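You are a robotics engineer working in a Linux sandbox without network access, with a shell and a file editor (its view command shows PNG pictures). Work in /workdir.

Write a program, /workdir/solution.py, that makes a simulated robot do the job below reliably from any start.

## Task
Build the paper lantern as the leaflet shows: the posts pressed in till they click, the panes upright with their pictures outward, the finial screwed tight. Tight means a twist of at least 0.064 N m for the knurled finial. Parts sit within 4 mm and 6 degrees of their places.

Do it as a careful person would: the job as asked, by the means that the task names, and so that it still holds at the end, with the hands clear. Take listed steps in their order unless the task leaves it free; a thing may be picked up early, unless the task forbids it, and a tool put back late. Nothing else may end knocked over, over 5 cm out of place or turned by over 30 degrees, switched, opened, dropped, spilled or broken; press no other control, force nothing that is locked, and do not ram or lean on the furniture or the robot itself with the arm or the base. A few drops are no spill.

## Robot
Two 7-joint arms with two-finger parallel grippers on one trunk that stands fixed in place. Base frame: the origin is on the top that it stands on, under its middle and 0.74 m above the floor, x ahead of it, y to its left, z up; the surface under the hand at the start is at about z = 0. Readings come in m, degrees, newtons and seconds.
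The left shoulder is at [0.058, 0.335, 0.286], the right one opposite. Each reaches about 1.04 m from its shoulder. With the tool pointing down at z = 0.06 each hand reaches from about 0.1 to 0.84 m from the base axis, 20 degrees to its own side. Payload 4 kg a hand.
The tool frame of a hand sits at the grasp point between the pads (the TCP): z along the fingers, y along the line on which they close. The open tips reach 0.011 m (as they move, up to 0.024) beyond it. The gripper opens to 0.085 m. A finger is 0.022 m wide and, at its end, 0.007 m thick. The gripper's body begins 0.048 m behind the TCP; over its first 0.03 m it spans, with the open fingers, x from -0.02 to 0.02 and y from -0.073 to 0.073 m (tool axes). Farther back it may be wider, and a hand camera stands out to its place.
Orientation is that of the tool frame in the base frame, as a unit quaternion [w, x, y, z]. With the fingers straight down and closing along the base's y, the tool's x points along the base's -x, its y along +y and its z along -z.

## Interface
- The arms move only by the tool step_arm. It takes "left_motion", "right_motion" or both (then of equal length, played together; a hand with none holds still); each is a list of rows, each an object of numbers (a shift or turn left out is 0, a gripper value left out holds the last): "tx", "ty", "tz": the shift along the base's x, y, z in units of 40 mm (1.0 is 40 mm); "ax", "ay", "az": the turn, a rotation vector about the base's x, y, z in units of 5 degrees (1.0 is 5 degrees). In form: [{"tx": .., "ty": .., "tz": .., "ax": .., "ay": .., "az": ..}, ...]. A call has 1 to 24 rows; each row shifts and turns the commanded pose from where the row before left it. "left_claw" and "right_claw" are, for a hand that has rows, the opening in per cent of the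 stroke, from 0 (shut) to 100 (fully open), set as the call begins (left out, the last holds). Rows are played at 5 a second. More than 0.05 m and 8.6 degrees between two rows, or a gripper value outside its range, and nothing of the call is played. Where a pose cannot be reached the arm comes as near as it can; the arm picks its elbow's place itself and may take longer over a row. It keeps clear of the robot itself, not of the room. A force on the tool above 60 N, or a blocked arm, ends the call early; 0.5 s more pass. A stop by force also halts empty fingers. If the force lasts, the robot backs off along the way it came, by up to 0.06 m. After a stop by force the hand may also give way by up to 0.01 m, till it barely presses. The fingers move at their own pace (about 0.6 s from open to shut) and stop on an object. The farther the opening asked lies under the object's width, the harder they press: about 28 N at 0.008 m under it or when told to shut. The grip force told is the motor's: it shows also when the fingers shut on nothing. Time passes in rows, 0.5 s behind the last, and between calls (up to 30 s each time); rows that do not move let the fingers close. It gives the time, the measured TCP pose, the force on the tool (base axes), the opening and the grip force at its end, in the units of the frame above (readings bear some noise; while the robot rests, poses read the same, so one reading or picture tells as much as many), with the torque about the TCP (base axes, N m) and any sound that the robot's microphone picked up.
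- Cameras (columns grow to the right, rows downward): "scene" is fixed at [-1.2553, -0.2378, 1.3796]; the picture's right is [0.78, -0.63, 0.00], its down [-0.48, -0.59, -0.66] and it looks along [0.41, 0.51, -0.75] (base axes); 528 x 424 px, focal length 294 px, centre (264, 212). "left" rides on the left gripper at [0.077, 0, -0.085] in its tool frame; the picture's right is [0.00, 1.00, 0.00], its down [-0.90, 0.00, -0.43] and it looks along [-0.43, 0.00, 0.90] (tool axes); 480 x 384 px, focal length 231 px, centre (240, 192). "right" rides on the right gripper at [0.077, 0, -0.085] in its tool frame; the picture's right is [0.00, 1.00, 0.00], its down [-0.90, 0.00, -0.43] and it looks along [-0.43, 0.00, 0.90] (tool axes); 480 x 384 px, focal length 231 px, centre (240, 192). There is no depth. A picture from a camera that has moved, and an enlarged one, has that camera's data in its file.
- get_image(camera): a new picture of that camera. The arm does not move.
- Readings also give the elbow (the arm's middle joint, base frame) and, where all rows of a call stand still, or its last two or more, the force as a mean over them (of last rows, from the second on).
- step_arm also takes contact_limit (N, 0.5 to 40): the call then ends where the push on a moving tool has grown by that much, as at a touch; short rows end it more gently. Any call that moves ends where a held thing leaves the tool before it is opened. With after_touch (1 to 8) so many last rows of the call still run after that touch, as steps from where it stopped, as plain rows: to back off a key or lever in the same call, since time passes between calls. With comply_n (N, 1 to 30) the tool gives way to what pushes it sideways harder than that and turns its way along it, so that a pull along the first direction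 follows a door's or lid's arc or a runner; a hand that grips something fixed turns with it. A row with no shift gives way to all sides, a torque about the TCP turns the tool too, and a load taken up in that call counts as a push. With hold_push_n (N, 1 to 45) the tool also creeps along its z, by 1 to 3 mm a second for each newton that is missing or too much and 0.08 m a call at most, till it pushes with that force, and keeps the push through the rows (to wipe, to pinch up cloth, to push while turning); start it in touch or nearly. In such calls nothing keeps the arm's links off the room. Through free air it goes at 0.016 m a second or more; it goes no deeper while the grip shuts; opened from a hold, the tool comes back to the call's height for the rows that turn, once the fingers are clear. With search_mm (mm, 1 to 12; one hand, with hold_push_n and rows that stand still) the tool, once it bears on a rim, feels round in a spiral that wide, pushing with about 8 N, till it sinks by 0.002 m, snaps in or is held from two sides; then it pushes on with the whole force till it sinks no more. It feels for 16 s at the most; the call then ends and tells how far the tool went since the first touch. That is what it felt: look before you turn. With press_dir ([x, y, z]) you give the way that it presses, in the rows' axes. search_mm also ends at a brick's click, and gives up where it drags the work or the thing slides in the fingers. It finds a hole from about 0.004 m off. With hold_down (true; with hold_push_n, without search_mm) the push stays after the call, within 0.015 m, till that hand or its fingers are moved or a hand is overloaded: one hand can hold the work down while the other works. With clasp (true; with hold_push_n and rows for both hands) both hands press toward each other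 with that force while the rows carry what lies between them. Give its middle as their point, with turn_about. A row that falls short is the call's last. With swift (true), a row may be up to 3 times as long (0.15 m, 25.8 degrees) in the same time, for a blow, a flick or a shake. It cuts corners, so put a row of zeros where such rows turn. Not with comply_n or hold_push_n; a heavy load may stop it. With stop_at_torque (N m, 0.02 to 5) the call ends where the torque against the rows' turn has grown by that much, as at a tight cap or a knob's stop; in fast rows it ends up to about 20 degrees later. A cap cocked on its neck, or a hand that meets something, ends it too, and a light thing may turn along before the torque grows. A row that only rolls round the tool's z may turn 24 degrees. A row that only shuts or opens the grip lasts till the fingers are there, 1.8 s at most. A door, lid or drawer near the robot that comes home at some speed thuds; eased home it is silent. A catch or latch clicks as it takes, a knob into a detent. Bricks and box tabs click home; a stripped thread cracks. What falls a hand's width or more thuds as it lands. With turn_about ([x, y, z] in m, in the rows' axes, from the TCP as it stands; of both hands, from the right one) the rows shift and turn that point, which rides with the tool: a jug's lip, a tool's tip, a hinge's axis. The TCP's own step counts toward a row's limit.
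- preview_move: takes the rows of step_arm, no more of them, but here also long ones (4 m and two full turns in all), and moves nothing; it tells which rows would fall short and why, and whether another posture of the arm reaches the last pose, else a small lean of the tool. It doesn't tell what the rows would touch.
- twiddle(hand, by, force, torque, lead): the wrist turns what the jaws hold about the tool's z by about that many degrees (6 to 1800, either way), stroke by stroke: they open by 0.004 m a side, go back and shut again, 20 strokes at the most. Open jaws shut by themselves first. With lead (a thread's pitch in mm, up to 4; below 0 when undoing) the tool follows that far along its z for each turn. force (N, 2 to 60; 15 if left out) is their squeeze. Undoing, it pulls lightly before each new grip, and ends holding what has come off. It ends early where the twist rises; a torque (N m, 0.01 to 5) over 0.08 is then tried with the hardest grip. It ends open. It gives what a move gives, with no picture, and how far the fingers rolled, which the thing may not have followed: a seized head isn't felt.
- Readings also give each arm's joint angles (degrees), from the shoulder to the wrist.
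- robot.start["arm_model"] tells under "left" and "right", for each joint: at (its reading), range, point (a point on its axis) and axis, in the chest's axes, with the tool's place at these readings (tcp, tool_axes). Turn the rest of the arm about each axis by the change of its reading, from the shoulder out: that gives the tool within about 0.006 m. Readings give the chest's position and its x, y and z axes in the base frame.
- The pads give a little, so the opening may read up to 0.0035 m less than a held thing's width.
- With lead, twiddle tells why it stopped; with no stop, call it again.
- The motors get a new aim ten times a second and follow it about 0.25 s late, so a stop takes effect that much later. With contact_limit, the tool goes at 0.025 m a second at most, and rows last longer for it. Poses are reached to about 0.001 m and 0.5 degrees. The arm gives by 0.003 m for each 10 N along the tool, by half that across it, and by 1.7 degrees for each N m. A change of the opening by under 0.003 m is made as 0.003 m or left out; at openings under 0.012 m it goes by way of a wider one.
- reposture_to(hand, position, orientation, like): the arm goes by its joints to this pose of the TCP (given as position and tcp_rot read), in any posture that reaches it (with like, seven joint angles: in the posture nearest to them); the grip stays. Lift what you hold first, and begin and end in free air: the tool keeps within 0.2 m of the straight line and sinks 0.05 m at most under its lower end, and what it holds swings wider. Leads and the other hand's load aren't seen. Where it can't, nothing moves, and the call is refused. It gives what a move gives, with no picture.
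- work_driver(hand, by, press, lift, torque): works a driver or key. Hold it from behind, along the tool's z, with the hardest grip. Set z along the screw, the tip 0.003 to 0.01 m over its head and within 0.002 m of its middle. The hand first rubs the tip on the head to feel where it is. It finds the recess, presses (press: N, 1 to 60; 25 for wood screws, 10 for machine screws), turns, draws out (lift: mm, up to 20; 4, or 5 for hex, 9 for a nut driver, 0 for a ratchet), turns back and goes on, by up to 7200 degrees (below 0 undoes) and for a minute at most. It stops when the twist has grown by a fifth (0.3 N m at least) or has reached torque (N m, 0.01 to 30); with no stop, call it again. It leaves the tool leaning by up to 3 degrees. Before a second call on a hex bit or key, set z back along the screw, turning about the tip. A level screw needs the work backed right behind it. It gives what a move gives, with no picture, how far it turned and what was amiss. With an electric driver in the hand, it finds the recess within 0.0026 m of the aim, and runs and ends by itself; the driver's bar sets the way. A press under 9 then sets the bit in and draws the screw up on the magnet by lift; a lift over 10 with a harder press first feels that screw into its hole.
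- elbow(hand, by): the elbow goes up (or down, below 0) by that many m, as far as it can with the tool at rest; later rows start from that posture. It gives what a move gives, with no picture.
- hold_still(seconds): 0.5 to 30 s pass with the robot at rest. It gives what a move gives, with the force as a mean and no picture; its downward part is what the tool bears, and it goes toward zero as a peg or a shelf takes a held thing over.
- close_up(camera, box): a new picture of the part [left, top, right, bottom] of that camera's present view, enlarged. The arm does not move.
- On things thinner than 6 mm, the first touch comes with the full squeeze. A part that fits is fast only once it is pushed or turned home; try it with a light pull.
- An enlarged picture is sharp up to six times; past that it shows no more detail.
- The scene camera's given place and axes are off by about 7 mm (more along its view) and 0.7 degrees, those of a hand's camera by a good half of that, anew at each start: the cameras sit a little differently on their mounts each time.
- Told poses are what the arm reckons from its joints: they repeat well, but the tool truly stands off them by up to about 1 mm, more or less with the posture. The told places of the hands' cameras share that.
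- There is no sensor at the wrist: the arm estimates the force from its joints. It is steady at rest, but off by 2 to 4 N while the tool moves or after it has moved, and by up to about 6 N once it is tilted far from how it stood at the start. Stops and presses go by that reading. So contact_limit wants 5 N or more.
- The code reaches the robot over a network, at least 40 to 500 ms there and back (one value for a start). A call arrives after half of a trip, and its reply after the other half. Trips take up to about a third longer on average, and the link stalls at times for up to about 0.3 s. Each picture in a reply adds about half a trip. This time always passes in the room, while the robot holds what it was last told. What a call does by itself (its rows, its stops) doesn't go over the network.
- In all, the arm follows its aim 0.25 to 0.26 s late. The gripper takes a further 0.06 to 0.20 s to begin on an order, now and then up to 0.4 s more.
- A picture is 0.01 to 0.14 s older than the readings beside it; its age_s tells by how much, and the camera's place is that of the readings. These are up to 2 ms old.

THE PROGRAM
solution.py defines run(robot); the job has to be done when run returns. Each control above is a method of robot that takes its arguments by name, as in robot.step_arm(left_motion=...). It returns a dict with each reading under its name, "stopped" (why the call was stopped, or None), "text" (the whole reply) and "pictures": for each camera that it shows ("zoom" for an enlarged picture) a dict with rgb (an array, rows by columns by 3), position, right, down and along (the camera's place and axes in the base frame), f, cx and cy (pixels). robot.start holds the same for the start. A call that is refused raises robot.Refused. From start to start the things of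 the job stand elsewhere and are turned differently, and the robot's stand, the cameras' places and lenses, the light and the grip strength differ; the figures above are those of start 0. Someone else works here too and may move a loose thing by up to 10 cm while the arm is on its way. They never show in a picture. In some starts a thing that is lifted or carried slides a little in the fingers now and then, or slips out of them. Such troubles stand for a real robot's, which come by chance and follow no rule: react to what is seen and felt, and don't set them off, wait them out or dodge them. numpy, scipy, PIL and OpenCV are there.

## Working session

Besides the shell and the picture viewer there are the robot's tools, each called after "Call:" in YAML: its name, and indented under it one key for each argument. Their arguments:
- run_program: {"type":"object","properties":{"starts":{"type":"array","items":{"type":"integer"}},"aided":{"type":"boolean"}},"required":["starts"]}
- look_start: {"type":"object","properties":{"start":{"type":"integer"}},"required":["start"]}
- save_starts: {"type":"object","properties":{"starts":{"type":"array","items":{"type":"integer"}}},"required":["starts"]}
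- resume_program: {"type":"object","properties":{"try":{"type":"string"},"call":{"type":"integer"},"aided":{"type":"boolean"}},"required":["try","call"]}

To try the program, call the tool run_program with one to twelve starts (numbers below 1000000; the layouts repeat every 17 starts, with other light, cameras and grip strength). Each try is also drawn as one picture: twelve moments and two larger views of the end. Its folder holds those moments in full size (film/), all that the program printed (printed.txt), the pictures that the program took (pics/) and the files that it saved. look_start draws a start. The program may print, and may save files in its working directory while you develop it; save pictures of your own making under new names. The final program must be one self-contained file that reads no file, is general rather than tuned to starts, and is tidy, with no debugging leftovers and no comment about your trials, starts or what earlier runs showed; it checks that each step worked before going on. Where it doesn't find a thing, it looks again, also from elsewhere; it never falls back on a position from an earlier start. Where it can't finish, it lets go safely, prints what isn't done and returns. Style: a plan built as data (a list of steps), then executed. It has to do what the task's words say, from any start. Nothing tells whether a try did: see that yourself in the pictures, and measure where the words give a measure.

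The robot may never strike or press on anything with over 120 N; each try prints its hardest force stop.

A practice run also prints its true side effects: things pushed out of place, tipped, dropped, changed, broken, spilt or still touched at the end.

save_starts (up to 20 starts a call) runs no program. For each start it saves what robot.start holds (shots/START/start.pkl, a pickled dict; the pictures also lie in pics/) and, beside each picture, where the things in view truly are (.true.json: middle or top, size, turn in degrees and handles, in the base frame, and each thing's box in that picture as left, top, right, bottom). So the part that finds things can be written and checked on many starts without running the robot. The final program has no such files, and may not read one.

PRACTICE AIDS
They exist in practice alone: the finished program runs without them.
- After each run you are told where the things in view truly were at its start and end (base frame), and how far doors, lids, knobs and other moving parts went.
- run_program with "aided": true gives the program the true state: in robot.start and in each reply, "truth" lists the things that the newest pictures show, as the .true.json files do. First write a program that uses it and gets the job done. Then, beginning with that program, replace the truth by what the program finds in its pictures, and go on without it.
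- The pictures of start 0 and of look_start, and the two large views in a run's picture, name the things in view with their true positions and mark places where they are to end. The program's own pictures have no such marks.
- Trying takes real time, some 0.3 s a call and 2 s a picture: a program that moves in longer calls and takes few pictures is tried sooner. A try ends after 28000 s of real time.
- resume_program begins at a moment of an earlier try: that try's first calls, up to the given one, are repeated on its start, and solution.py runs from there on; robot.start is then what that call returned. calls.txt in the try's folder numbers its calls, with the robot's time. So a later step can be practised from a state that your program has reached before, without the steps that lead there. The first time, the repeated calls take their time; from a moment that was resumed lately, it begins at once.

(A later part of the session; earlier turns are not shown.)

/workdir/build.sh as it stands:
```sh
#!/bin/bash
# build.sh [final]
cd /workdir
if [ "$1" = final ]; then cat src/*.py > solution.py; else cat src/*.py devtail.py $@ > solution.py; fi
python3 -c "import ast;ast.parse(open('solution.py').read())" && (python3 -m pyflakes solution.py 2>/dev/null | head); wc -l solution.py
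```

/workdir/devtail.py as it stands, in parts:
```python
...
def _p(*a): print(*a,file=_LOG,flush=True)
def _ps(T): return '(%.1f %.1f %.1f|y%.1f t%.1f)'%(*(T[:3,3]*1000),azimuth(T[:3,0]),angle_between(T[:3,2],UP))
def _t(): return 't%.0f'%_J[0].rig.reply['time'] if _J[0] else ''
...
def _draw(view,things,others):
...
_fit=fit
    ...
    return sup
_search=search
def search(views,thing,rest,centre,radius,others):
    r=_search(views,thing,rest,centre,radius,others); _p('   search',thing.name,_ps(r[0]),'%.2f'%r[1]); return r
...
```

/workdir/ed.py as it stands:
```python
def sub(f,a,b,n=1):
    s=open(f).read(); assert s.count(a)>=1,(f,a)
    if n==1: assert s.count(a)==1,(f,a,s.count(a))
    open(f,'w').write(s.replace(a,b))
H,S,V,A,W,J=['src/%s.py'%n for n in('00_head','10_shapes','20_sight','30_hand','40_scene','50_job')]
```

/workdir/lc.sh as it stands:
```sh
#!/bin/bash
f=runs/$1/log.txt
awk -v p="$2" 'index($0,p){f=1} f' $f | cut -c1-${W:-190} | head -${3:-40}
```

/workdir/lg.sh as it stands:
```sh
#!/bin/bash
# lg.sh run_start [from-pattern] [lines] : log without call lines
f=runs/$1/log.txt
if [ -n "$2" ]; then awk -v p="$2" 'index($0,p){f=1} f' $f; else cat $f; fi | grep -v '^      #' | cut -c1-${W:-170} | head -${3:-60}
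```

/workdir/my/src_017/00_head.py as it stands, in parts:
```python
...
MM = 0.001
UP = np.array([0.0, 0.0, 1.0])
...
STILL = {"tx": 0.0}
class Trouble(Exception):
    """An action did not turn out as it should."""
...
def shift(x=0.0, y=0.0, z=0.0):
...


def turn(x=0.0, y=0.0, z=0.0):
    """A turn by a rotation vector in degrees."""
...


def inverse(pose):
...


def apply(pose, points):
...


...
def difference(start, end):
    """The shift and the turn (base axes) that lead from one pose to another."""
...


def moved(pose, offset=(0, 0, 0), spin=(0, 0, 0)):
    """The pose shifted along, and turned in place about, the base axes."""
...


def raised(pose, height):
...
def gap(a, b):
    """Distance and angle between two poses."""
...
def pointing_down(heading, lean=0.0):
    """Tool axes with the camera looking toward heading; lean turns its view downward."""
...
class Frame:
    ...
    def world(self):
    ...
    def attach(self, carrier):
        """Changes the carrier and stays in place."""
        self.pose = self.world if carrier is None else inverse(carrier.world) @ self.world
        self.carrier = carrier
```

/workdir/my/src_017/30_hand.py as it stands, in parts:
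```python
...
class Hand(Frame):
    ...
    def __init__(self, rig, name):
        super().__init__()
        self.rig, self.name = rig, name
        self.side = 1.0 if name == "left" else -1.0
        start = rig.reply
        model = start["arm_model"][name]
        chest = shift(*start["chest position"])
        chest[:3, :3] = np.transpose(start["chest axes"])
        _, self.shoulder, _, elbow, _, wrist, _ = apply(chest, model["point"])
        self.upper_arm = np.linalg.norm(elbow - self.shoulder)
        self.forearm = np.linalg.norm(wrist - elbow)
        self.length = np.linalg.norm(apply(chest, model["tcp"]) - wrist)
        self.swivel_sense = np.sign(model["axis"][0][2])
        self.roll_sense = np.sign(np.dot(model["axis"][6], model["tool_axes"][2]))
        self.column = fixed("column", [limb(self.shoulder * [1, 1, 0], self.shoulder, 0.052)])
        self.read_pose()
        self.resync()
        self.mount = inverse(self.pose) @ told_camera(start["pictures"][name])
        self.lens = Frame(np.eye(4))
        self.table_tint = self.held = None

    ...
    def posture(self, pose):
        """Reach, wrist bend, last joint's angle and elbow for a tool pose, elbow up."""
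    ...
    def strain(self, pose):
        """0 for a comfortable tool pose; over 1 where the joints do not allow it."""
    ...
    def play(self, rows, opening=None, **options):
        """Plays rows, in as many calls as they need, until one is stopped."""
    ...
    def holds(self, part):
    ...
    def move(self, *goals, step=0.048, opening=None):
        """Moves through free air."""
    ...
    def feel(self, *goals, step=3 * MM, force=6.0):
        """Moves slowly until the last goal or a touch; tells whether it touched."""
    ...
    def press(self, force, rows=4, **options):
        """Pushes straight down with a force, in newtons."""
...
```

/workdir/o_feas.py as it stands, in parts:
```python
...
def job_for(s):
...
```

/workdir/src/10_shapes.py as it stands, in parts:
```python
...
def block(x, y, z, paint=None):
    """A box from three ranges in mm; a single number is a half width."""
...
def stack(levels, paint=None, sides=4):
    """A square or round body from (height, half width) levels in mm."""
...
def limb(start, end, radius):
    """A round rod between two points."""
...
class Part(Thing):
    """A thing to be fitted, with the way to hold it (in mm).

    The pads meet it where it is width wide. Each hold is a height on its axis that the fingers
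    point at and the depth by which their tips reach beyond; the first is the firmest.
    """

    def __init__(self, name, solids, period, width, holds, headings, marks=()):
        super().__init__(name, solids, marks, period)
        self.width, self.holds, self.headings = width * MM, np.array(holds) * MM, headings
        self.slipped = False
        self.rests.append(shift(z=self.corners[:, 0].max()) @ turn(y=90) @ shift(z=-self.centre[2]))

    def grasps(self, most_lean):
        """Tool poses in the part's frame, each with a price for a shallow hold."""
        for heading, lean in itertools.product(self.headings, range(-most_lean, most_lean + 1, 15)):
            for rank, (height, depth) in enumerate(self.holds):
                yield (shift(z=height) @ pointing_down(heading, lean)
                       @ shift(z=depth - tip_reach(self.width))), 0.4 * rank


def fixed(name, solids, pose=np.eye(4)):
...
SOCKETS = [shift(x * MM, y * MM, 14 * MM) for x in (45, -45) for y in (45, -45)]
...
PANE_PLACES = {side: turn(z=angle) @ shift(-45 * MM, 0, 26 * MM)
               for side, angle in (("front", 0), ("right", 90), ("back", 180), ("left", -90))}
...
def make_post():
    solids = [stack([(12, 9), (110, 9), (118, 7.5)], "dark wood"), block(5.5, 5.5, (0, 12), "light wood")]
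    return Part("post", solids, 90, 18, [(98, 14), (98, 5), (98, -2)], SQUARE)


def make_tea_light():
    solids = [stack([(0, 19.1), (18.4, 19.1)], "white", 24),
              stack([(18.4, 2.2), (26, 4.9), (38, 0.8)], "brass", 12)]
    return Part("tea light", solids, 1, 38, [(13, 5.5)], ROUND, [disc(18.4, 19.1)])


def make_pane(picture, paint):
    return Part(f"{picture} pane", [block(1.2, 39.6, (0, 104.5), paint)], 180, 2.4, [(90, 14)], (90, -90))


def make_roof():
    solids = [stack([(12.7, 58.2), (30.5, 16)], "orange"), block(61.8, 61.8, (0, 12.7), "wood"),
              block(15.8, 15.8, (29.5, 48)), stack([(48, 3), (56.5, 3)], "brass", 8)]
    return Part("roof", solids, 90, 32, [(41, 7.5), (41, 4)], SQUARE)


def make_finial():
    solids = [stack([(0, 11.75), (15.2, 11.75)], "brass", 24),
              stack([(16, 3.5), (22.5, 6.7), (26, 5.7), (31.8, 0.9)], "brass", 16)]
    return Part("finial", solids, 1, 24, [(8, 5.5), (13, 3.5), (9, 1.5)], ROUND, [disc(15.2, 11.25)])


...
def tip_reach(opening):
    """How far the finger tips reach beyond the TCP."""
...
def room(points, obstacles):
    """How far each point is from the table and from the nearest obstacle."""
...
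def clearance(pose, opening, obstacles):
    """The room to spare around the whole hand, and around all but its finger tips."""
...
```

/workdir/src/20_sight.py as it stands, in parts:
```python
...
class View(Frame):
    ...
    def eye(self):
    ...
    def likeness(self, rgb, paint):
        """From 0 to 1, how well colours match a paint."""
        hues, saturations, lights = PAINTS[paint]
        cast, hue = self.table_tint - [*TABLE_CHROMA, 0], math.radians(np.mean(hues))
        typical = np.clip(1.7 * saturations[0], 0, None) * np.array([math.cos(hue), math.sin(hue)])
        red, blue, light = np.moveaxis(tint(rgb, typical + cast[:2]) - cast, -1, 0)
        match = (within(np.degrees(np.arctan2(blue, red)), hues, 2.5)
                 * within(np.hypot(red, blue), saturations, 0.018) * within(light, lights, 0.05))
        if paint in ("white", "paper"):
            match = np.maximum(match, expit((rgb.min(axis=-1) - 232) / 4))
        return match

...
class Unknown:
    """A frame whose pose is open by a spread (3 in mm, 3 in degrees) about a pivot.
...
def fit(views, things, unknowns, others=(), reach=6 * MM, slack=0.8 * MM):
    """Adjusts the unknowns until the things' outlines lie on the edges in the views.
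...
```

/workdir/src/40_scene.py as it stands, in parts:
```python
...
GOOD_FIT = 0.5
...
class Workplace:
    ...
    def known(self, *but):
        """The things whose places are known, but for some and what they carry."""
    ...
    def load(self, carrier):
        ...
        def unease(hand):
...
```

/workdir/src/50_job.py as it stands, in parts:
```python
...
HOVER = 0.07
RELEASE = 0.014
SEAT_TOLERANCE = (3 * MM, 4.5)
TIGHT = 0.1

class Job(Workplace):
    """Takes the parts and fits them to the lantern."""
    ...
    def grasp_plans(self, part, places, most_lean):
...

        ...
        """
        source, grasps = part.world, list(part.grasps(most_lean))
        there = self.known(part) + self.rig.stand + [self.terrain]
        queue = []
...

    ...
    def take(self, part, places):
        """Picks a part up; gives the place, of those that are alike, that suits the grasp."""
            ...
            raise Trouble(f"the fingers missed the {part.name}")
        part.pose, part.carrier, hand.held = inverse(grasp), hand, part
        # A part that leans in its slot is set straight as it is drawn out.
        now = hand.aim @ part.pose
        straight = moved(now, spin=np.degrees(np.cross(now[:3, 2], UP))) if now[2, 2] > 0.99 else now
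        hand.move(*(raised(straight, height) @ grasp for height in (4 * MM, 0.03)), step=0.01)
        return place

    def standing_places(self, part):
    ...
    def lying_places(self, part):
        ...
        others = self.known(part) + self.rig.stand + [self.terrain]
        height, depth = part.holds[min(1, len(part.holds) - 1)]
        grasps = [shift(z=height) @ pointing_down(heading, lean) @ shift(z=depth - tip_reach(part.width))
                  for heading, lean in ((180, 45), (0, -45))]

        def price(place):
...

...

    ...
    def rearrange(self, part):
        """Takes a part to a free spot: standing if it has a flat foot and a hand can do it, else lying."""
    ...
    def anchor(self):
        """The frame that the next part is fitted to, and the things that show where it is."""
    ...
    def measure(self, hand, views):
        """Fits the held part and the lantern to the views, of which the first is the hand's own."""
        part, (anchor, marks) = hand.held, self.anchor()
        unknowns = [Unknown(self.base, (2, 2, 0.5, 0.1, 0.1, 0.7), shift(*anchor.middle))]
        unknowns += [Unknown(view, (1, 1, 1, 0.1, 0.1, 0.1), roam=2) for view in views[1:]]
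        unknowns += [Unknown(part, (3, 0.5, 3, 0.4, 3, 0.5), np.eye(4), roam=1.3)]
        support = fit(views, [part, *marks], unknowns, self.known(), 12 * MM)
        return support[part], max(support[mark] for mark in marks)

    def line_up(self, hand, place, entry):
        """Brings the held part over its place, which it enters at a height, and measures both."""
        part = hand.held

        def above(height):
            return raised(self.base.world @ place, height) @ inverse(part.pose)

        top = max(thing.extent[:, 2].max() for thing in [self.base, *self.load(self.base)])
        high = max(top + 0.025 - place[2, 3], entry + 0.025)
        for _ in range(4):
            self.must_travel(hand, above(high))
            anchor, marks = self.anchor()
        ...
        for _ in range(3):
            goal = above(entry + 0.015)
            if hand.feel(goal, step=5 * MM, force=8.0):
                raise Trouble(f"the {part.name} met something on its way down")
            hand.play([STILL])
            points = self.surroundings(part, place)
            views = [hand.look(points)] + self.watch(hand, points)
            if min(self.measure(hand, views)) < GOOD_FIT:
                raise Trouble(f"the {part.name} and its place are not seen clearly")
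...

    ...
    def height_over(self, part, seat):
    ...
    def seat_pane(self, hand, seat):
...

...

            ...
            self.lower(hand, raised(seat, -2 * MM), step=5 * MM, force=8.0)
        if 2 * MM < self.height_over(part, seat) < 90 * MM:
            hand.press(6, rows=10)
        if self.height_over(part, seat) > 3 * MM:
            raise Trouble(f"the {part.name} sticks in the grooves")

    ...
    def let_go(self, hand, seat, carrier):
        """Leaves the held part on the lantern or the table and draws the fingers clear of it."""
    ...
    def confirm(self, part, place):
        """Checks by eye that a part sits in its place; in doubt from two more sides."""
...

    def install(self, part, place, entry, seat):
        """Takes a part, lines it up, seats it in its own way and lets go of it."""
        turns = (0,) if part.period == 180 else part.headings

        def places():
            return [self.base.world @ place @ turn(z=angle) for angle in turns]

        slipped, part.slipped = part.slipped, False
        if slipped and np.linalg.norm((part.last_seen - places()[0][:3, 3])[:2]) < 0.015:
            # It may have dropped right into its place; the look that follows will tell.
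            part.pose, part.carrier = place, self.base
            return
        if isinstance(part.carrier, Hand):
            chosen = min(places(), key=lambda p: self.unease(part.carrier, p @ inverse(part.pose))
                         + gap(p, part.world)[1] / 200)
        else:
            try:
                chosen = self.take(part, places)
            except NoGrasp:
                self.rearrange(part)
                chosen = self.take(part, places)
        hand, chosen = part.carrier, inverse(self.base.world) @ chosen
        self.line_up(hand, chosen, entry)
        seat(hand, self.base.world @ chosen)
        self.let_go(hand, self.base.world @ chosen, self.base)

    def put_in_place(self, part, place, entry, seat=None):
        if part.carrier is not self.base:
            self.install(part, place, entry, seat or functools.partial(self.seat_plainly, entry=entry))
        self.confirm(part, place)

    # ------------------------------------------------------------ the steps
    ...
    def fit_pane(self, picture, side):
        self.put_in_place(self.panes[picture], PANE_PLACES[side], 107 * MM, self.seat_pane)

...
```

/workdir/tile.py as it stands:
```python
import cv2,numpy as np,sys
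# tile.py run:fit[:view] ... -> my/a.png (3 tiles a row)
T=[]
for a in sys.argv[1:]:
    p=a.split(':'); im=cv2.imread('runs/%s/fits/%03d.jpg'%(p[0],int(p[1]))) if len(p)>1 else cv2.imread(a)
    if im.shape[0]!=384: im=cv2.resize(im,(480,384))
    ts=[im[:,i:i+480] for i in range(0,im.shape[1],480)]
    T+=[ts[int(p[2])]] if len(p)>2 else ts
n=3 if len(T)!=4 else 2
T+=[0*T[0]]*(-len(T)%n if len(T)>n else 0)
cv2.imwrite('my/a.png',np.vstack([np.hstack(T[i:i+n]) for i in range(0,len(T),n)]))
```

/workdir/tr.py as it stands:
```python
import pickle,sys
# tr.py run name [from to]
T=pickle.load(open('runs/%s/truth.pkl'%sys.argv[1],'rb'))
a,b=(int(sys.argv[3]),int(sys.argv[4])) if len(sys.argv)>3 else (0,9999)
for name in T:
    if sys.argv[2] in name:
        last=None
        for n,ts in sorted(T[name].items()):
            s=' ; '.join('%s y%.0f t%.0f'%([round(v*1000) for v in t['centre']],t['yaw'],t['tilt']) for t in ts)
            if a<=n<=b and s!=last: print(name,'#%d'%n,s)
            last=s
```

```bash
cd /workdir && W=250 ./lc.sh 019_start138 'fit059' 52 | cut -c1-215 | sed 's/stopped in row/stop row/;s/(left hand).*//' ; python3 tr.py 019_start138 house 280 330;  python3 tr.py 019_start138 'lantern base' 280 330
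```

```text
   fit059 t493 base 0.82 (300.9 0.3 1.9|y-0.0 t0.2) post 0.85  post 0.57  post 0.89  post 0.67  | base[-0.1,-0.6,0,0,0,-0.1] cpu0.1
      #284 t495.0 step l n3 {'contact_limit': 8.0} P[345.3, 0.5, 249.5] F[-0.9, 1.0, 1.4] w2.4 J19,27,-45,91,20,70,23 
      #285 t495.9 step l n1  P[345.5, 0.4, 250.0] F[-0.6, 0.9, 1.7] w2.4 J19,27,-45,91,20,70,23 
      #288 t501.9 step r n24 {'right_claw': 100.0} P[248.2, -183.1, 419.9] F[1.0, -1.6, -1.2] w85.2 J32,-6,-13,92,6,100,51 
      #289 t505.0 step r n12 {'right_claw': 100.0} P[191.4, -6.6, 420.3] F[1.2, 0.0, 0.1] w85.2 J51,3,-32,85,17,90,98 
   fit060 t505 house pane 0.89 (346.4 1.2 147.8|y179.9 t0.7) base 0.81  post 0.84  post 0.57  post 0.89  post 0.66  | base[-0.2,-0.1,-1.0,-0.1,0,0] View[0.5,-0.5,2.8,0,-0.2,-0.1] house[-1.3,0.2,2.1,0.4,0.3,-0.1] cpu
      #291 t507.0 step l n4  P[345.0, -6.8, 241.2] F[-0.5, 0.0, 1.1] w2.4 J25,30,-42,88,22,75,19 
      #292 t508.1 step l n2  P[345.3, -8.5, 241.3] F[-0.6, 1.1, 0.7] w2.4 J25,30,-42,87,23,75,19 
      #293 t509.2 step l n2  P[345.0, -7.8, 241.9] F[-0.5, 0.4, 0.2] w2.4 J25,30,-42,87,22,75,19 
   home_in [ 0.  -1.1  0.3] -> [-0.1 -0.  -0.4] ang 0.34
      #294 t513.7 step l n19 {'contact_limit': 7.0} P[344.9, -1.4, 214.2] F[1.2, -0.7, 0.6] w2.4 J21,29,-43,94,22,66,21 
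      #295 t518.3 step l n18 {'contact_limit': 8.0} P[345.6, -0.9, 132.3] F[-0.2, -0.1, 2.4] w2.4 J23,36,-40,101,28,54,15 stop row 18 
      #296 t521.0 step l n10 {'hold_push_n': 6} P[345.5, -0.9, 132.2] F[-0.4, 1.1, 6.1] w2.4 J23,36,-40,102,28,53,15 
   TROUBLE t521 the house pane sticks in the grooves
      #297 t523.6 step l n10  P[345.0, -1.5, 260.3] F[-0.2, -0.7, -0.8] w2.4 J20,27,-45,89,19,73,23 
      #299 t524.9 step l n2  P[346.1, -1.3, 261.2] F[-1.2, -0.6, -0.5] w2.4 J19,26,-45,89,19,72,23 
   fit061 t525 base 0.82 (300.6 0.4 0.9|y-0.0 t0.2) post 0.84  post 0.56  post 0.89  post 0.69  | base[-0.1,0.3,0,0,0,0] cpu0.1
      #301 t526.5 step l n3 {'contact_limit': 8.0} P[345.1, -1.4, 250.4] F[0.2, 0.2, 1.1] w2.4 J19,27,-45,91,20,71,23 
      #302 t527.4 step l n1  P[345.2, -1.4, 250.7] F[0.3, 0.0, 1.3] w2.4 J19,27,-45,91,20,71,23 
   fit062 t527 house pane 0.89 (345.3 -0.2 148.3|y180.0 t0.4) base 0.81  post 0.87  post 0.66  post 0.90  post 0.66  | base[-0.2,-0.2,-0.3,-0.1,0,0] View[0.5,-0.3,2.6,0,-0.2,-0.1] house[0.1,0.9,-0.1,0,0,0.1] cpu0.2
      #305 t529.8 step l n4  P[345.3, -7.2, 241.2] F[1.0, 1.3, 1.4] w2.4 J24,30,-42,87,22,75,19 
      #306 t530.9 step l n2  P[345.2, -7.0, 241.4] F[0.9, 1.0, 1.3] w2.4 J24,30,-42,87,22,75,19 
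      #307 t532.0 step l n2  P[346.1, -6.9, 241.2] F[0.5, 0.7, 0.9] w2.4 J24,30,-42,87,22,75,20 
   home_in [ 0.7 -0.  -0.1] -> [-0.1 -0.3 -0.1] ang 0.25
      #308 t536.5 step l n19 {'contact_limit': 7.0} P[346.4, -1.8, 213.5] F[0.0, -0.6, -0.1] w2.4 J21,30,-43,94,22,66,20 
      #309 t541.0 step l n18 {'contact_limit': 8.0} P[346.2, -1.5, 132.2] F[-0.4, 1.0, 3.3] w2.4 J23,36,-40,101,28,54,15 stop row 18 
      #310 t543.7 step l n10 {'hold_push_n': 6} P[346.2, -1.5, 132.1] F[-0.8, 1.7, 5.3] w2.4 J23,36,-40,101,28,54,15 
   TROUBLE t544 the house pane sticks in the grooves
      #311 t546.5 step l n10  P[346.1, -0.9, 261.1] F[-0.7, 0.4, -1.3] w2.4 J20,27,-45,89,20,73,23 
      #313 t547.7 step l n2  P[346.4, -0.7, 261.2] F[-0.6, 0.2, -0.5] w2.4 J19,27,-45,89,19,73,23 
   fit063 t548 base 0.83 (300.8 0.4 0.6|y-0.0 t0.1) post 0.86  post 0.47  post 0.90  post 0.67  | base[0.4,0.1,0,0,0,0] cpu0.1
      #315 t549.4 step l n3 {'contact_limit': 8.0} P[346.4, -1.4, 251.1] F[-0.8, 0.7, 1.0] w2.4 J19,27,-45,90,20,71,23 
      #316 t550.3 step l n1  P[346.4, -1.4, 251.1] F[-0.8, 0.7, 0.9] w2.4 J19,27,-45,90,20,71,22 
   fit064 t550 house pane 0.91 (346.5 0.1 145.9|y180.0 t0.2) base 0.81  post 0.77  post 0.58  post 0.89  post 0.64  | base[-0.1,-0.1,0.3,0,0,-0.1] View[0.8,-0.2,0.2,0,-0.1,0] house[0,-0.1,3.3,-0.1,0.1,0] cpu0.2
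      #319 t552.5 step l n3  P[345.5, -7.8, 244.6] F[-0.1, 0.7, 0.0] w2.4 J24,30,-43,87,22,75,20 
      #320 t553.6 step l n2  P[345.3, -6.8, 245.1] F[0.2, 0.3, 0.5] w2.4 J24,30,-43,88,22,75,20 
      #321 t554.6 step l n2  P[346.0, -5.7, 243.8] F[0.4, 0.1, 1.1] w2.4 J24,30,-43,88,22,75,20 
      #322 t555.7 step l n2  P[346.3, -6.9, 244.7] F[0.2, 0.7, 0.8] w2.4 J24,30,-43,87,22,75,20 
      #323 t556.8 step l n2  P[345.3, -6.7, 244.7] F[0.5, 0.2, 1.5] w2.4 J24,30,-43,88,22,75,20 
   home_in [0.3 1.4 0.1] -> [0.5 0.3 0. ] ang 0.42
      #324 t561.3 step l n19 {'contact_limit': 7.0} P[345.2, -1.0, 217.1] F[-0.3, -0.3, -0.6] w2.4 J20,29,-44,94,22,66,21 
      #325 t565.6 step l n18 {'contact_limit': 8.0} P[345.3, -0.5, 132.0] F[-1.2, -0.3, 3.2] w2.4 J23,36,-40,102,28,53,15 
      #326 t567.2 step l n4 {'left_claw': 19.3} P[345.5, -0.5, 130.9] F[-1.2, 0.8, 1.2] w16.0 J23,36,-40,102,28,53,15 
      #327 t568.9 step l n5  P[345.3, -0.4, 185.9] F[-1.3, -0.2, -0.1] w16.0 J21,31,-43,98,24,61,18 
   fit065 t569 house pane 0.93 (346.1 2.5 25.4|y179.9 t0.6) base 0.82  post 0.84  post 0.66  post 0.81  post 0.72  | base[-0.3,-0.1,0.1,0,0.1,0.1] View[0.1,-0.4,-1.4,0,-0.2,0] house[0.8,2.2,-1.6,-0.4,-0.3,-0.1] cpu0
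STEP sliding in the moon pane t569 call 329
   grasp moon pane right pick (234.1 319.8 103.9|y104.7 t164.5) strain 0.00 place (297.8 45.4 126.6|y0.0 t165.0) strain 0.00
      #331 t575.7 step l n24  P[369.1, 546.9, 411.2] F[0.1, 0.3, 0.4] w16.0 J-32,8,3,79,1,92,-48 
      #332 t576.8 step l n2  P[370.2, 569.3, 420.5] F[-0.3, -0.8, 0.3] w16.0 J-33,10,4,75,1,94,-52 
      #334 t580.3 step r n13 {'right_claw': 28.7} P[244.5, 303.8, 169.6] F[0.1, 0.6, 0.1] w24.4 J59,49,-19,61,3,62,33 
   fit066 t580 moon pane 0.90 (226.1 319.9 4.5|y15.2 t3.7) | moon [-0.8,-0.3,0,0,-0.5,-0.6] cpu0.0
      #336 t581.9 step r n3  P[238.7, 308.7, 148.6] F[-1.7, 0.7, 0.1] w24.4 J60,50,-19,63,4,58,32 
house pane #281 [343, 38, 218] y121 t0
house pane #282 [346, 2, 213] y90 t0
house pane #283 [345, 2, 213] y90 t0
house pane #284 [345, 2, 195] y90 t0
house pane #285 [345, 1, 196] y90 t0
house pane #291 [345, -1, 187] y90 t4
house pane #292 [345, -3, 188] y90 t4
house pane #293 [345, -2, 188] y90 t4
house pane #294 [345, 0, 160] y90 t0
house pane #295 [345, 0, 78] y90 t0
house pane #297 [345, 0, 206] y90 t0
house pane #299 [346, 0, 207] y90 t0
house pane #300 [345, 0, 207] y90 t0
house pane #301 [345, 0, 196] y90 t0
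house pane #302 [345, 0, 197] y90 t0
house pane #305 [345, -2, 187] y90 t4
house pane #306 [345, -2, 188] y90 t4
house pane #307 [346, -2, 187] y90 t4
house pane #308 [346, 0, 159] y90 t1
house pane #309 [345, 0, 78] y90 t1
house pane #310 [346, 0, 78] y90 t0
house pane #311 [346, 0, 207] y90 t0
house pane #312 [346, 1, 207] y90 t0
house pane #313 [345, 0, 207] y90 t1
house pane #315 [346, 0, 197] y90 t0
house pane #319 [345, -3, 191] y90 t4
house pane #320 [345, -2, 191] y90 t4
house pane #321 [346, -1, 190] y90 t4
house pane #322 [346, -2, 191] y90 t4
house pane #323 [345, -2, 191] y90 t4
house pane #324 [345, 0, 163] y90 t0
house pane #325 [345, 1, 78] y90 t0
```

```bash
cd /workdir && grep -h 'TROUBLE' runs/01[679]_*/log.txt | sed 's/ t[0-9]* / /' | sort | uniq -c | sort -rn; grep -c 'sticks in' runs/01[679]_*/log.txt | tr '\n' ' '
```

```text
     47    TROUBLE no hand can take the finial where it is
     15    TROUBLE no hand can take the tree pane where it is
     10    TROUBLE the base is nowhere to be seen
      8    TROUBLE the fingers do not get around the finial
      6    TROUBLE the finial rests on the rim of its seat
      6    TROUBLE the finial does not stay standing
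      5    TROUBLE the right hand did not arrive: out of reach
      5    TROUBLE the post rack is nowhere to be seen
      5    TROUBLE the post has left the fingers
      5    TROUBLE the moon pane sticks in the grooves
      4    TROUBLE the fingers do not get around the tea light
      4    TROUBLE no hand can take the tea light where it is
      3    TROUBLE the house pane sticks in the grooves
      3    TROUBLE the finial does not stay in sight
      2    TROUBLE the left hand did not arrive: out of reach
      2    TROUBLE the fingers missed the post
      1    TROUBLE there is no free way for the right hand
      1    TROUBLE the tea light and its place are not seen clearly
      1    TROUBLE the fingers missed the finial
runs/016_start119/log.txt:0 runs/016_start120/log.txt:0 runs/016_start121/log.txt:0 runs/016_start123/log.txt:0 runs/016_start127/log.txt:0 runs/016_start130/log.txt:0 runs/016_start132/log.txt:0 runs/016_start134/log.txt:0 runs/017_start136/log.txt:0 runs/017_start137/log.txt:0 runs/017_start138/log.txt:0 runs/017_start140/log.txt:0 runs/017_start142/log.txt:0 runs/017_start147/log.txt:0 runs/017_start149/log.txt:0 runs/017_start151/log.txt:0 runs/019_start137/log.txt:1 runs/019_start138/log.txt:7 runs/019_start142/log.txt:0 runs/019_start147/log.txt:0 runs/019_start149/log.txt:0 runs/019_start151/log.txt:0 
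```

```bash
cd /workdir && cp -r src my/src_019 && cat > /tmp/e1.py <<'EOF'
from ed import *
# holds beside the axis
sub(S,'''    The pads meet it where it is width wide. Each hold is a height on its axis that the fingers
    point at and the depth by which their tips reach beyond; the first is the firmest.
    """
''','''    The pads meet it where it is width wide. Each hold is a point (y, z) that the fingers point
    at and the depth by which their tips reach beyond it; the first hold is the firmest.
    """
''')
sub(S,'''        self.slipped = False
''','''        self.grasp, self.slipped = None, False
''')
sub(S,'''    def grasps(self, most_lean):
        """Tool poses in the part's frame, each with a price for a shallow hold."""
        for heading, lean in itertools.product(self.headings, range(-most_lean, most_lean + 1, 15)):
            for rank, (height, depth) in enumerate(self.holds):
                yield (shift(z=height) @ pointing_down(heading, lean)
                       @ shift(z=depth - tip_reach(self.width))), 0.4 * rank
''','''    def tool_pose(self, hold, heading, lean):
        """The tool's pose in the part's frame."""
        y, z, depth = hold
        return shift(0, y, z) @ pointing_down(heading, lean) @ shift(z=depth - tip_reach(self.width))

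    def grasps(self, most_lean):
        """Tool poses in the part's frame, each with a price for a lesser hold."""
        leans = range(-most_lean, most_lean + 1, 15)
        return [(self.tool_pose(hold, heading, lean), 0.4 * rank) for heading in self.headings
                for lean in leans for rank, hold in enumerate(self.holds)]
''')
sub(S,"[(98, 14), (98, 5), (98, -2)]","[(0, 98, 14), (0, 98, 5), (0, 98, -2)]")
sub(S,"[(13, 5.5)]","[(0, 13, 5.5)]")
sub(S,'''    return Part(f"{picture} pane", [block(1.2, 39.6, (0, 104.5), paint)], 180, 2.4, [(90, 14)], (90, -90))
''','''    holds = [(0, 90, 14), (10, 90, 14), (-10, 90, 14), (0, 96, 9), (10, 96, 9), (-10, 96, 9)]
    return Part(f"{picture} pane", [block(1.2, 39.6, (0, 104.5), paint)], 180, 2.4, holds, (90, -90))
''')
sub(S,"[(41, 7.5), (41, 4)]","[(0, 41, 7.5), (0, 41, 4)]")
sub(S,"[(8, 5.5), (13, 3.5), (9, 1.5)]","[(0, 8, 5.5), (0, 13, 3.5), (0, 9, 1.5)]")
sub(J,'''        height, depth = part.holds[min(1, len(part.holds) - 1)]
        grasps = [shift(z=height) @ pointing_down(heading, lean) @ shift(z=depth - tip_reach(part.width))
                  for heading, lean in ((180, 45), (0, -45))]
''','''        hold = part.holds[:2][-1]
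        grasps = [part.tool_pose(hold, 180, 45), part.tool_pose(hold, 0, -45)]
''')
sub(J,"part.world, list(part.grasps(most_lean))","part.world, part.grasps(most_lean)")
sub(A,"_, self.shoulder, _, elbow, _, wrist, _ = apply","foot, self.shoulder, _, elbow, _, wrist, _ = apply")
sub(A,'''fixed("column", [limb(self.shoulder * [1, 1, 0], self.shoulder, 0.052)])''','''fixed("column", [stack([(0, 48), (335, 48)], sides=16)], shift(*foot[:2]))''')
# take: lift until clear
sub(J,'''        part.pose, part.carrier, hand.held = inverse(grasp), hand, part
        # A part that leans in its slot is set straight as it is drawn out.
        now = hand.aim @ part.pose
        straight = moved(now, spin=np.degrees(np.cross(now[:3, 2], UP))) if now[2, 2] > 0.99 else now
        hand.move(*(raised(straight, height) @ grasp for height in (4 * MM, 0.03)), step=0.01)
        return place
''','''        part.grasp, part.pose, part.carrier, hand.held = grasp, inverse(grasp), hand, part
        self.draw_out(hand)
        return place

    def draw_out(self, hand):
        """Slowly lifts the held part clear of all things; one that leans in a slot is set straight."""
        part = hand.held
        pose, dots = hand.aim @ part.pose, part.solids[0].dots(0.012)
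        if pose[2, 2] > 0.99:
            pose = moved(pose, spin=np.degrees(np.cross(pose[:3, 2], UP)))
        lift = 0.03
        while lift < 0.13 and room(apply(raised(pose, lift), dots), self.known(hand)).min() < 5 * MM:
            lift += 0.01
        hand.move(*(raised(pose, height) @ part.grasp for height in (4 * MM, lift)), step=0.01)
''')
# measure with slides
sub(J,'''        """Fits the held part and the lantern to the views, of which the first is the hand's own."""
        part, (anchor, marks) = hand.held, self.anchor()
        unknowns = [Unknown(self.base, (2, 2, 0.5, 0.1, 0.1, 0.7), shift(*anchor.middle))]
        unknowns += [Unknown(view, (1, 1, 1, 0.1, 0.1, 0.1), roam=2) for view in views[1:]]
        unknowns += [Unknown(part, (3, 0.5, 3, 0.4, 3, 0.5), np.eye(4), roam=1.3)]
        support = fit(views, [part, *marks], unknowns, self.known(), 12 * MM)
        return support[part], max(support[mark] for mark in marks)
''','''        """Fits the held part and the lantern to the views, of which the first is the hand's own.

        The part may have slid up or down in the fingers, so the fit starts from several heights.
        """
        part, (anchor, marks) = hand.held, self.anchor()
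        frames = [self.base, *views[1:], part]
        before, fits = [frame.pose for frame in frames[:-1]], []
        for slide in np.array([0, -8, 8, -16, -24]) * MM:
            slid = inverse(hand.pose) @ raised(hand.pose @ inverse(part.grasp), slide)
            set_poses(frames, before + [slid])
            unknowns = [Unknown(self.base, (2, 2, 0.5, 0.1, 0.1, 0.7), shift(*anchor.middle))]
            unknowns += [Unknown(view, (1, 1, 1, 0.1, 0.1, 0.1), roam=2) for view in views[1:]]
            unknowns += [Unknown(part, (3, 0.5, 3, 0.4, 3, 0.5), np.eye(4), roam=1.3)]
            support = fit(views, [part, *marks], unknowns, self.known(), 12 * MM)
            fits.append((support[part] - 2 * abs(slide), support, [frame.pose for frame in frames]))
        _, support, poses = max(fits, key=lambda found: found[0])
        set_poses(frames, poses)
        return min(support[part], max(support[mark] for mark in marks))
''')
sub(H,'''        self.carrier = carrier

''','''        self.carrier = carrier


def set_poses(frames, poses):
    for frame, pose in zip(frames, poses):
        frame.pose = pose

''')
sub(J,'''        high = max(top + 0.025 - place[2, 3], entry + 0.025)
''','''        high = max(top - place[2, 3], entry) + 0.035
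''')
sub(J,'''            goal = above(entry + 0.015)
            if hand.feel(goal, step=5 * MM, force=8.0):
                raise Trouble(f"the {part.name} met something on its way down")
            hand.play([STILL])
''','''            if hand.feel(above(entry + 0.015), step=5 * MM, force=8.0):
                hand.move(raised(hand.aim, 0.012), step=5 * MM)
            hand.play([STILL])
''')
sub(J,"if min(self.measure(hand, views)) < GOOD_FIT:","if self.measure(hand, views) < GOOD_FIT:")
sub(J,'''        if 2 * MM < self.height_over(part, seat) < 90 * MM:
            hand.press(6, rows=10)
        if self.height_over(part, seat) > 3 * MM:
''','''        if 2 * MM < self.height_over(part, seat) < 90 * MM:
            hand.press(8, rows=10)
        if self.height_over(part, seat) > 0.025:
''')
# install with a list of places, spare grooves
sub(J,'''    def install(self, part, place, entry, seat):
        """Takes a part, lines it up, seats it in its own way and lets go of it."""
        turns = (0,) if part.period == 180 else part.headings

        def places():
            return [self.base.world @ place @ turn(z=angle) for angle in turns]

        slipped, part.slipped = part.slipped, False
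        if slipped and np.linalg.norm((part.last_seen - places()[0][:3, 3])[:2]) < 0.015:
            # It may have dropped right into its place; the look that follows will tell.
            part.pose, part.carrier = place, self.base
            return
        if isinstance(part.carrier, Hand):
            chosen = min(places(), key=lambda p: self.unease(part.carrier, p @ inverse(part.pose))
                         + gap(p, part.world)[1] / 200)
        else:
            try:
                chosen = self.take(part, places)
            except NoGrasp:
                self.rearrange(part)
                chosen = self.take(part, places)
        hand, chosen = part.carrier, inverse(self.base.world) @ chosen
        self.line_up(hand, chosen, entry)
        seat(hand, self.base.world @ chosen)
        self.let_go(hand, self.base.world @ chosen, self.base)

    def put_in_place(self, part, place, entry, seat=None):
        if part.carrier is not self.base:
            self.install(part, place, entry, seat or functools.partial(self.seat_plainly, entry=entry))
        self.confirm(part, place)
''','''    def transfer(self, part, places, entry, seat):
        """Takes a part to one of some places on the lantern, seats it there and lets go of it."""
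        def targets():
            return [self.base.world @ place for place in places]

        def price(target):
            tool = target @ inverse(part.pose)
            return self.unease(part.carrier, tool) + gap(target, part.world)[1] / 200

        held = isinstance(part.carrier, Hand)
        target = min(targets(), key=price) if held else self.take(part, targets)
        hand, place = part.carrier, inverse(self.base.world) @ target
        self.line_up(hand, place, entry)
        seat(hand, self.base.world @ place)
        self.let_go(hand, self.base.world @ place, self.base)

    def regroove(self, pane):
        """Stands a pane in any free grooves, either way round, to take it anew from there."""
        free = [place for place in PANE_PLACES.values()
                if all(gap(place, part.pose)[0] > 0.02 for part in self.load(self.base))]
        self.transfer(pane, free + [place @ turn(z=180) for place in free], PANE_ENTRY, self.seat_pane)
        pane.attach(None)

    def install(self, part, place, entry, seat):
        """Brings a part to its place; by way of another one if no grasp suits both ends."""
        slipped, part.slipped = part.slipped, False
        if slipped and np.linalg.norm(apply(inverse(self.base.world @ place), part.last_seen)[:2]) < 0.015:
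            # It may have dropped right into its place; the look that follows will tell.
            part.pose, part.carrier = place, self.base
            return
        flat = part in self.panes.values()
        places = [place] if flat else [place @ turn(z=angle) for angle in part.headings]
        try:
            self.transfer(part, places, entry, seat)
        except NoGrasp:
            (self.regroove if flat else self.rearrange)(part)
            self.transfer(part, places, entry, seat)

    def put_in_place(self, part, place, entry, seat=None):
        if part.carrier is not self.base:
            self.install(part, place, entry, seat or functools.partial(self.seat_plainly, entry=entry))
        self.confirm(part, place)
''')
sub(J,"PANE_PLACES[side], 107 * MM, self.seat_pane)","PANE_PLACES[side], PANE_ENTRY, self.seat_pane)")
sub(J,"RELEASE = 0.014\n","RELEASE = 0.014\nPANE_ENTRY = 107 * MM\n")
EOF
python3 /tmp/e1.py && ./build.sh && time python3 o_feas.py 0 5 13
```

```text
2070 solution.py
0 posts r00  r00  r00  r00  tea r00  roof l00 
     [428. 342.] l00  l00^ l00  l00  l00  l00  l00  l00^
     [321. 297.] l15  l00  l00  l00  l00  l00  l00  l00 
     [397. 415.] l00  l15^ l00  l00  l00  l00  l00  l15^
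     [290. 370.] l15  l00^ l15  l15  l15  l15  l15  l00^
5 posts r15  l00  r00  l00  tea ---- roof r00 
     [285. 301.] l00^ l00^ l00^ r14  l00^ r14  r14  l00^
     [263. 187.] r00  r00  r00  r00  l00  r00  r00  r00 
     [207. 316.] r14  r14  r14  r14  r14^ r14  r14  r14 
     [185. 202.] r00  r00  r00  r00  r00  r00  r00  r00 
13 posts l00  l00  r00  r00  tea r00  roof l00 
     [261. 410.] l00^ l15  l15  l15  l15  l15  l15  l15^
     [227. 299.] r14  r14  r14^ r14  r00^ r14  r14  r14 
     [185. 433.] ---- l29  l29  l29  l29  l29  l15^ l15^
     [151. 322.] ---- ---- ---- ---- ---- ---- ---- ----
real	1m4.864s
user	0m56.870s
sys	0m0.189s
```

```bash
cd /workdir && cat > o_f2.py <<'EOF'
from o_feas import *
job,T=job_for(13)
for i,p in enumerate(job.posts): p.pose,p.carrier=SOCKETS[i],job.base
job.tea_light.pose=None
pane=list(job.panes.values())[3]
there=job.known(pane)+job.rig.stand
L=job.rig.hands[0]
for hold in pane.holds:
  for heading in (90,-90):
    for lean in range(-90,91,15):
        g=pane.tool_pose(hold,heading,lean); pose=pane.world@g
        poses=[pose,pose@shift(z=-.03),pose@shift(z=-HOVER),raised(pose,.04),raised(pose,.1)]
        c=np.min([clearance(q,o,there+[pane]) for q in poses for o in (7.4*MM,24.4*MM)],axis=0)*1000
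        if c[0]<-4: continue
        row=[]
        for a in(0,180):
          for pl in PANE_PLACES.values():
            pl=job.base.world@pl@turn(z=a)
            h=next((z for z in range(0,60,3) if all(clearance(raised(pl@g,z*MM),o,there)[0]>=0 for o in(7.4*MM,16*MM))),99)
            row.append('%2d/%.2f'%(h,L.strain(pl@g)))
        print((hold*1000).round(),heading,lean,c.round(1),'L %.2f %.2f'%(L.strain(pose),L.strain(raised(pose,.1))),np.round(L.posture(pose)[:3],2),*row)
EOF
python3 o_f2.py
```

```text
[ 0. 90. 14.] 90 45 [-0.2 -0.2] L 1.15 0.99 [  0.26  48.83 178.09]  9/2.57 99/0.87  9/0.86  9/0.93  9/0.99  9/0.79  9/1.23  9/1.85
[ 0. 90. 14.] -90 -45 [-3.4 -3.4] L 0.96 0.47 [ 0.26 48.83 -1.91]  9/2.57 99/0.50  9/0.00  9/0.00  9/0.00  9/0.00  9/1.23  9/1.85
[10. 90. 14.] 90 30 [-1.7 -1.7] L 1.53 0.85 [  0.22  40.28 172.4 ]  9/2.01  9/0.38  9/0.79  9/0.85  9/0.94  9/0.70  9/0.84  9/1.57
[10. 90. 14.] 90 45 [1.1 1.3] L 1.14 0.99 [  0.27  50.29 177.52] 18/2.58 99/0.87 18/0.86 18/0.93 18/0.99 18/0.79 18/1.23 18/1.81
[10. 90. 14.] -90 -45 [-3.4 -3.4] L 0.81 0.34 [ 0.27 50.29 -2.48] 18/2.58 99/0.47 18/0.00 18/0.00 18/0.00 18/0.00 18/1.23 18/1.81
[10. 90. 14.] -90 -30 [-1.7 -1.7] L 1.53 0.67 [ 0.22 40.28 -7.6 ]  9/2.01  9/0.30  9/0.00  9/0.00  9/0.00  9/0.00  9/0.84  9/1.57
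[ 0. 96.  9.] 90 45 [1.1 1.3] L 1.13 0.98 [  0.26  51.57 176.91]  0/2.52 99/0.82  0/0.85  0/0.92  0/0.98  0/0.78  0/1.19  0/1.79
[ 0. 96.  9.] -90 -60 [-3.4 -3.4] L 0.17 0.03 [ 0.31 61.09 -0.38] 18/2.63 99/0.39 12/0.41 30/0.08 12/0.29 30/0.22 12/1.27 12/1.70
[ 0. 96.  9.] -90 -45 [-3.4 -3.4] L 0.88 0.35 [ 0.26 51.57 -3.09]  0/2.52 99/0.46  0/0.00  0/0.00  0/0.00  0/0.00  0/1.19  0/1.79
[10. 96.  9.] 90 30 [-0.1 -0.1] L 1.43 0.84 [  0.23  43.74 170.7 ]  0/1.93  0/0.33  0/0.79  0/0.85  0/0.94  0/0.69  0/0.79  0/1.50
[10. 96.  9.] 90 45 [1.1 1.3] L 1.12 0.98 [  0.27  52.95 176.48]  6/2.52 99/0.82  6/0.85  6/0.92  6/0.98  6/0.78  6/1.19  6/1.76
[10. 96.  9.] -90 -60 [-3.4 -3.4] L 0.02 0.00 [ 0.32 62.71 -0.9 ] 24/2.58 99/0.34 15/0.47 39/0.14 15/0.35 39/0.28 15/1.23 15/1.63
[10. 96.  9.] -90 -45 [-3.4 -3.4] L 0.74 0.22 [ 0.27 52.95 -3.52]  6/2.52 99/0.43  6/0.00  6/0.00  6/0.00  6/0.00  6/1.19  6/1.76
[10. 96.  9.] -90 -30 [-0.1 -0.1] L 1.43 0.53 [ 0.23 43.74 -9.3 ]  0/1.93  0/0.24  0/0.00  0/0.00  0/0.00  0/0.00  0/0.79  0/1.50
[-10.  96.   9.] 90 45 [-3.8 -3.8] L 1.13 0.97 [  0.25  50.16 177.41]  0/2.51 99/0.82  0/0.85  0/0.92  0/0.98  0/0.78  0/1.19  0/1.82
[-10.  96.   9.] -90 -60 [-3.4 -3.4] L 0.32 0.17 [ 0.3  59.43  0.21] 12/2.67 99/0.44  6/0.35 24/0.03  6/0.24 24/0.17  6/1.29  6/1.76
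[-10.  96.   9.] -90 -45 [-3.8 -3.8] L 1.03 0.48 [ 0.25 50.16 -2.59]  0/2.51 99/0.48  0/0.00  0/0.00  0/0.00  0/0.00  0/1.19  0/1.82
```

```bash
cd /workdir && W=150 ./lg.sh 019_start137 'STEP finding the posts' 24; grep -h 'post rack 0' runs/01[679]_*/log.txt | awk '{print $5}' | sort -n | tr '\n' ' '; python3 tile.py $(grep 'post rack 0' runs/019_start137/log.txt | head -1 | awk '{print "019_start137:" substr($1,4)+0}')  $(grep 'post rack 0' runs/019_start147/log.txt | head -1 | awk '{print "019_start147:" substr($1,4)+0}')
```

```text
STEP finding the posts t102 call 50
   fit020 t112 post rack 0.47 (216.4 -90.7 0.5|y53.7 t0.0) | post [-6.7,-3.8,0.5,0,0,-1.0] cpu0.0
   search post rack (216.4 -87.3 0.0|y54.7 t0.0) 0.15
   fit021 t128 post rack 0.47 (214.3 -88.5 0.3|y53.5 t0.0) | post [-2.2,-1.2,0.3,0,0,-1.2] cpu0.0
   search post rack (253.2 -271.2 0.0|y43.0 t0.0) 0.00
   search post rack (216.4 -86.9 0.0|y50.8 t0.0) 0.24
   fit022 t166 post rack 0.37 (216.0 -87.3 0.3|y53.6 t0.0) | post [-0.4,-0.4,0.3,0,0,2.8] cpu0.0
   search post rack (-107.8 394.4 0.0|y0.0 t0.0) 0.08
   fit023 t182 post rack 0.21 (-120.6 392.0 0.0|y0.3 t0.0) | post [-12.8,-2.4,0,0,0,0.3] cpu0.0
   search post rack (-107.8 153.8 0.0|y0.0 t0.0) 0.08
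   search post rack (219.8 -86.9 0.0|y54.7 t0.0) 0.22
   fit024 t222 post rack 0.42 (216.0 -87.1 0.5|y53.7 t0.0) | post [-3.8,-0.2,0.5,0,0,-0.9] cpu0.0
   search post rack (216.4 287.5 0.0|y0.0 t0.0) 0.07
   search post rack (216.4 -90.3 0.0|y54.7 t0.0) 0.19
   fit025 t265 post rack 0.42 (216.6 -86.8 0.3|y53.8 t0.0) | post [0.1,3.5,0.3,0,0,-0.9] cpu0.0
   search post rack (-91.1 391.1 0.0|y66.4 t0.0) 0.14
   fit026 t281 post rack 0.02 (-91.5 394.3 -0.0|y65.3 t0.0) | post [-0.4,3.2,0,0,0,-1.1] cpu0.0
   search post rack (741.2 374.4 0.0|y0.0 t0.0) 0.03
   TROUBLE t281 the post rack is nowhere to be seen
   fit027 t297 post rack 0.39 (216.3 -87.1 0.8|y53.8 t0.0) | post [-0.1,3.6,0.4,0,0,0.1] cpu0.0
   search post rack (213.0 -87.1 0.0|y54.7 t0.0) 0.19
   fit028 t313 post rack 0.39 (216.2 -87.3 0.3|y53.6 t0.0) | post [3.2,-0.1,0.3,0,0,-1.1] cpu0.0
   search post rack (343.4 -234.2 0.0|y82.0 t0.0) -0.00
   search post rack (219.8 -86.9 0.0|y50.8 t0.0) 0.17
0.02 0.03 0.05 0.06 0.07 0.07 0.07 0.07 0.09 0.18 0.20 0.21 0.23 0.37 0.39 0.39 0.42 0.42 0.47 0.47 0.58 0.87 0.91 0.93 0.94 0.94 0.94 0.94 0.95 0.95 0.95 0.95 0.96 0.96 0.96 0.96 0.96 0.96 0.96 0.96 0.96 0.96 0.98 
```

View /workdir/my/a.png

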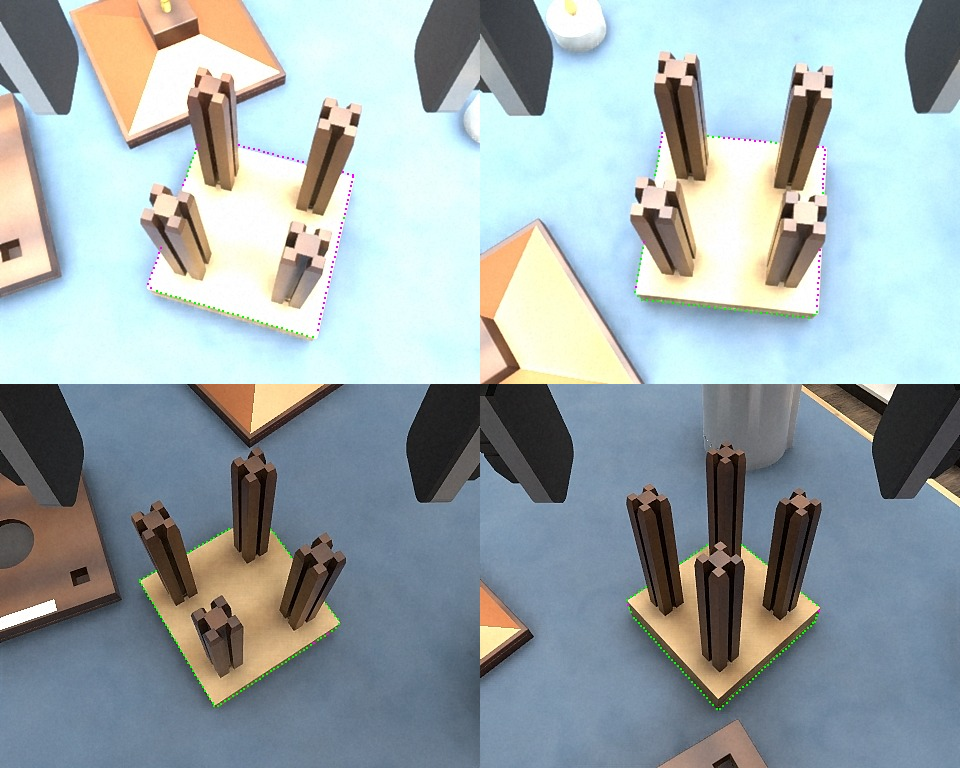

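```bash
cd /workdir && cat > /tmp/e2.py <<'EOF'
from ed import *
sub(V,'''        if paint in ("white", "paper"):
            match = np.maximum(match, expit((rgb.min(axis=-1) - 232) / 4))
''','''        glaring = self.table_tint[2] > math.log(170)
        if paint in ("white", "paper") or (paint == "light wood" and glaring):
            match = np.maximum(match, expit((rgb.min(axis=-1) - 232) / 4))
''')
EOF
python3 /tmp/e2.py; python3 - <<'EOF'
s=open('/workdir/devtail.py').read()
# log only the chosen fit of measure
s=s.replace("_search=search\n","""_ms=Job.measure
def _measure(self,hand,views):
    global fit
    keep=fit; rec=[]
    def quiet(*a,**k):
        r=_fit(*a,**k); rec.append('%.2f'%r[hand.held]); return r
    fit=quiet
    try: r=_ms(self,hand,views)
    finally: fit=keep
    _N[0]+=1; part=hand.held; marks=self.anchor()[1]; o,sp=difference(inverse(part.grasp),part.pose)
    _p('   meas%03d %s'%(_N[0],_t()),part.name,'%.2f'%r,_ps(part.world),'/'.join(rec),'inhand',(o*1000).round(1).tolist(),sp.round(1).tolist(),'base',_ps(self.base.pose),'views',len(views))
    cv2.imwrite('fits/%03d.jpg'%_N[0],np.hstack([_draw(v,[part,*marks],self.known()) for v in views[:4]]),[1,92])
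    return r
Job.measure=_measure
_search=search
""")
open('/workdir/devtail.py','w').write(s)
EOF
./build.sh
```

```text
2085 solution.py
```

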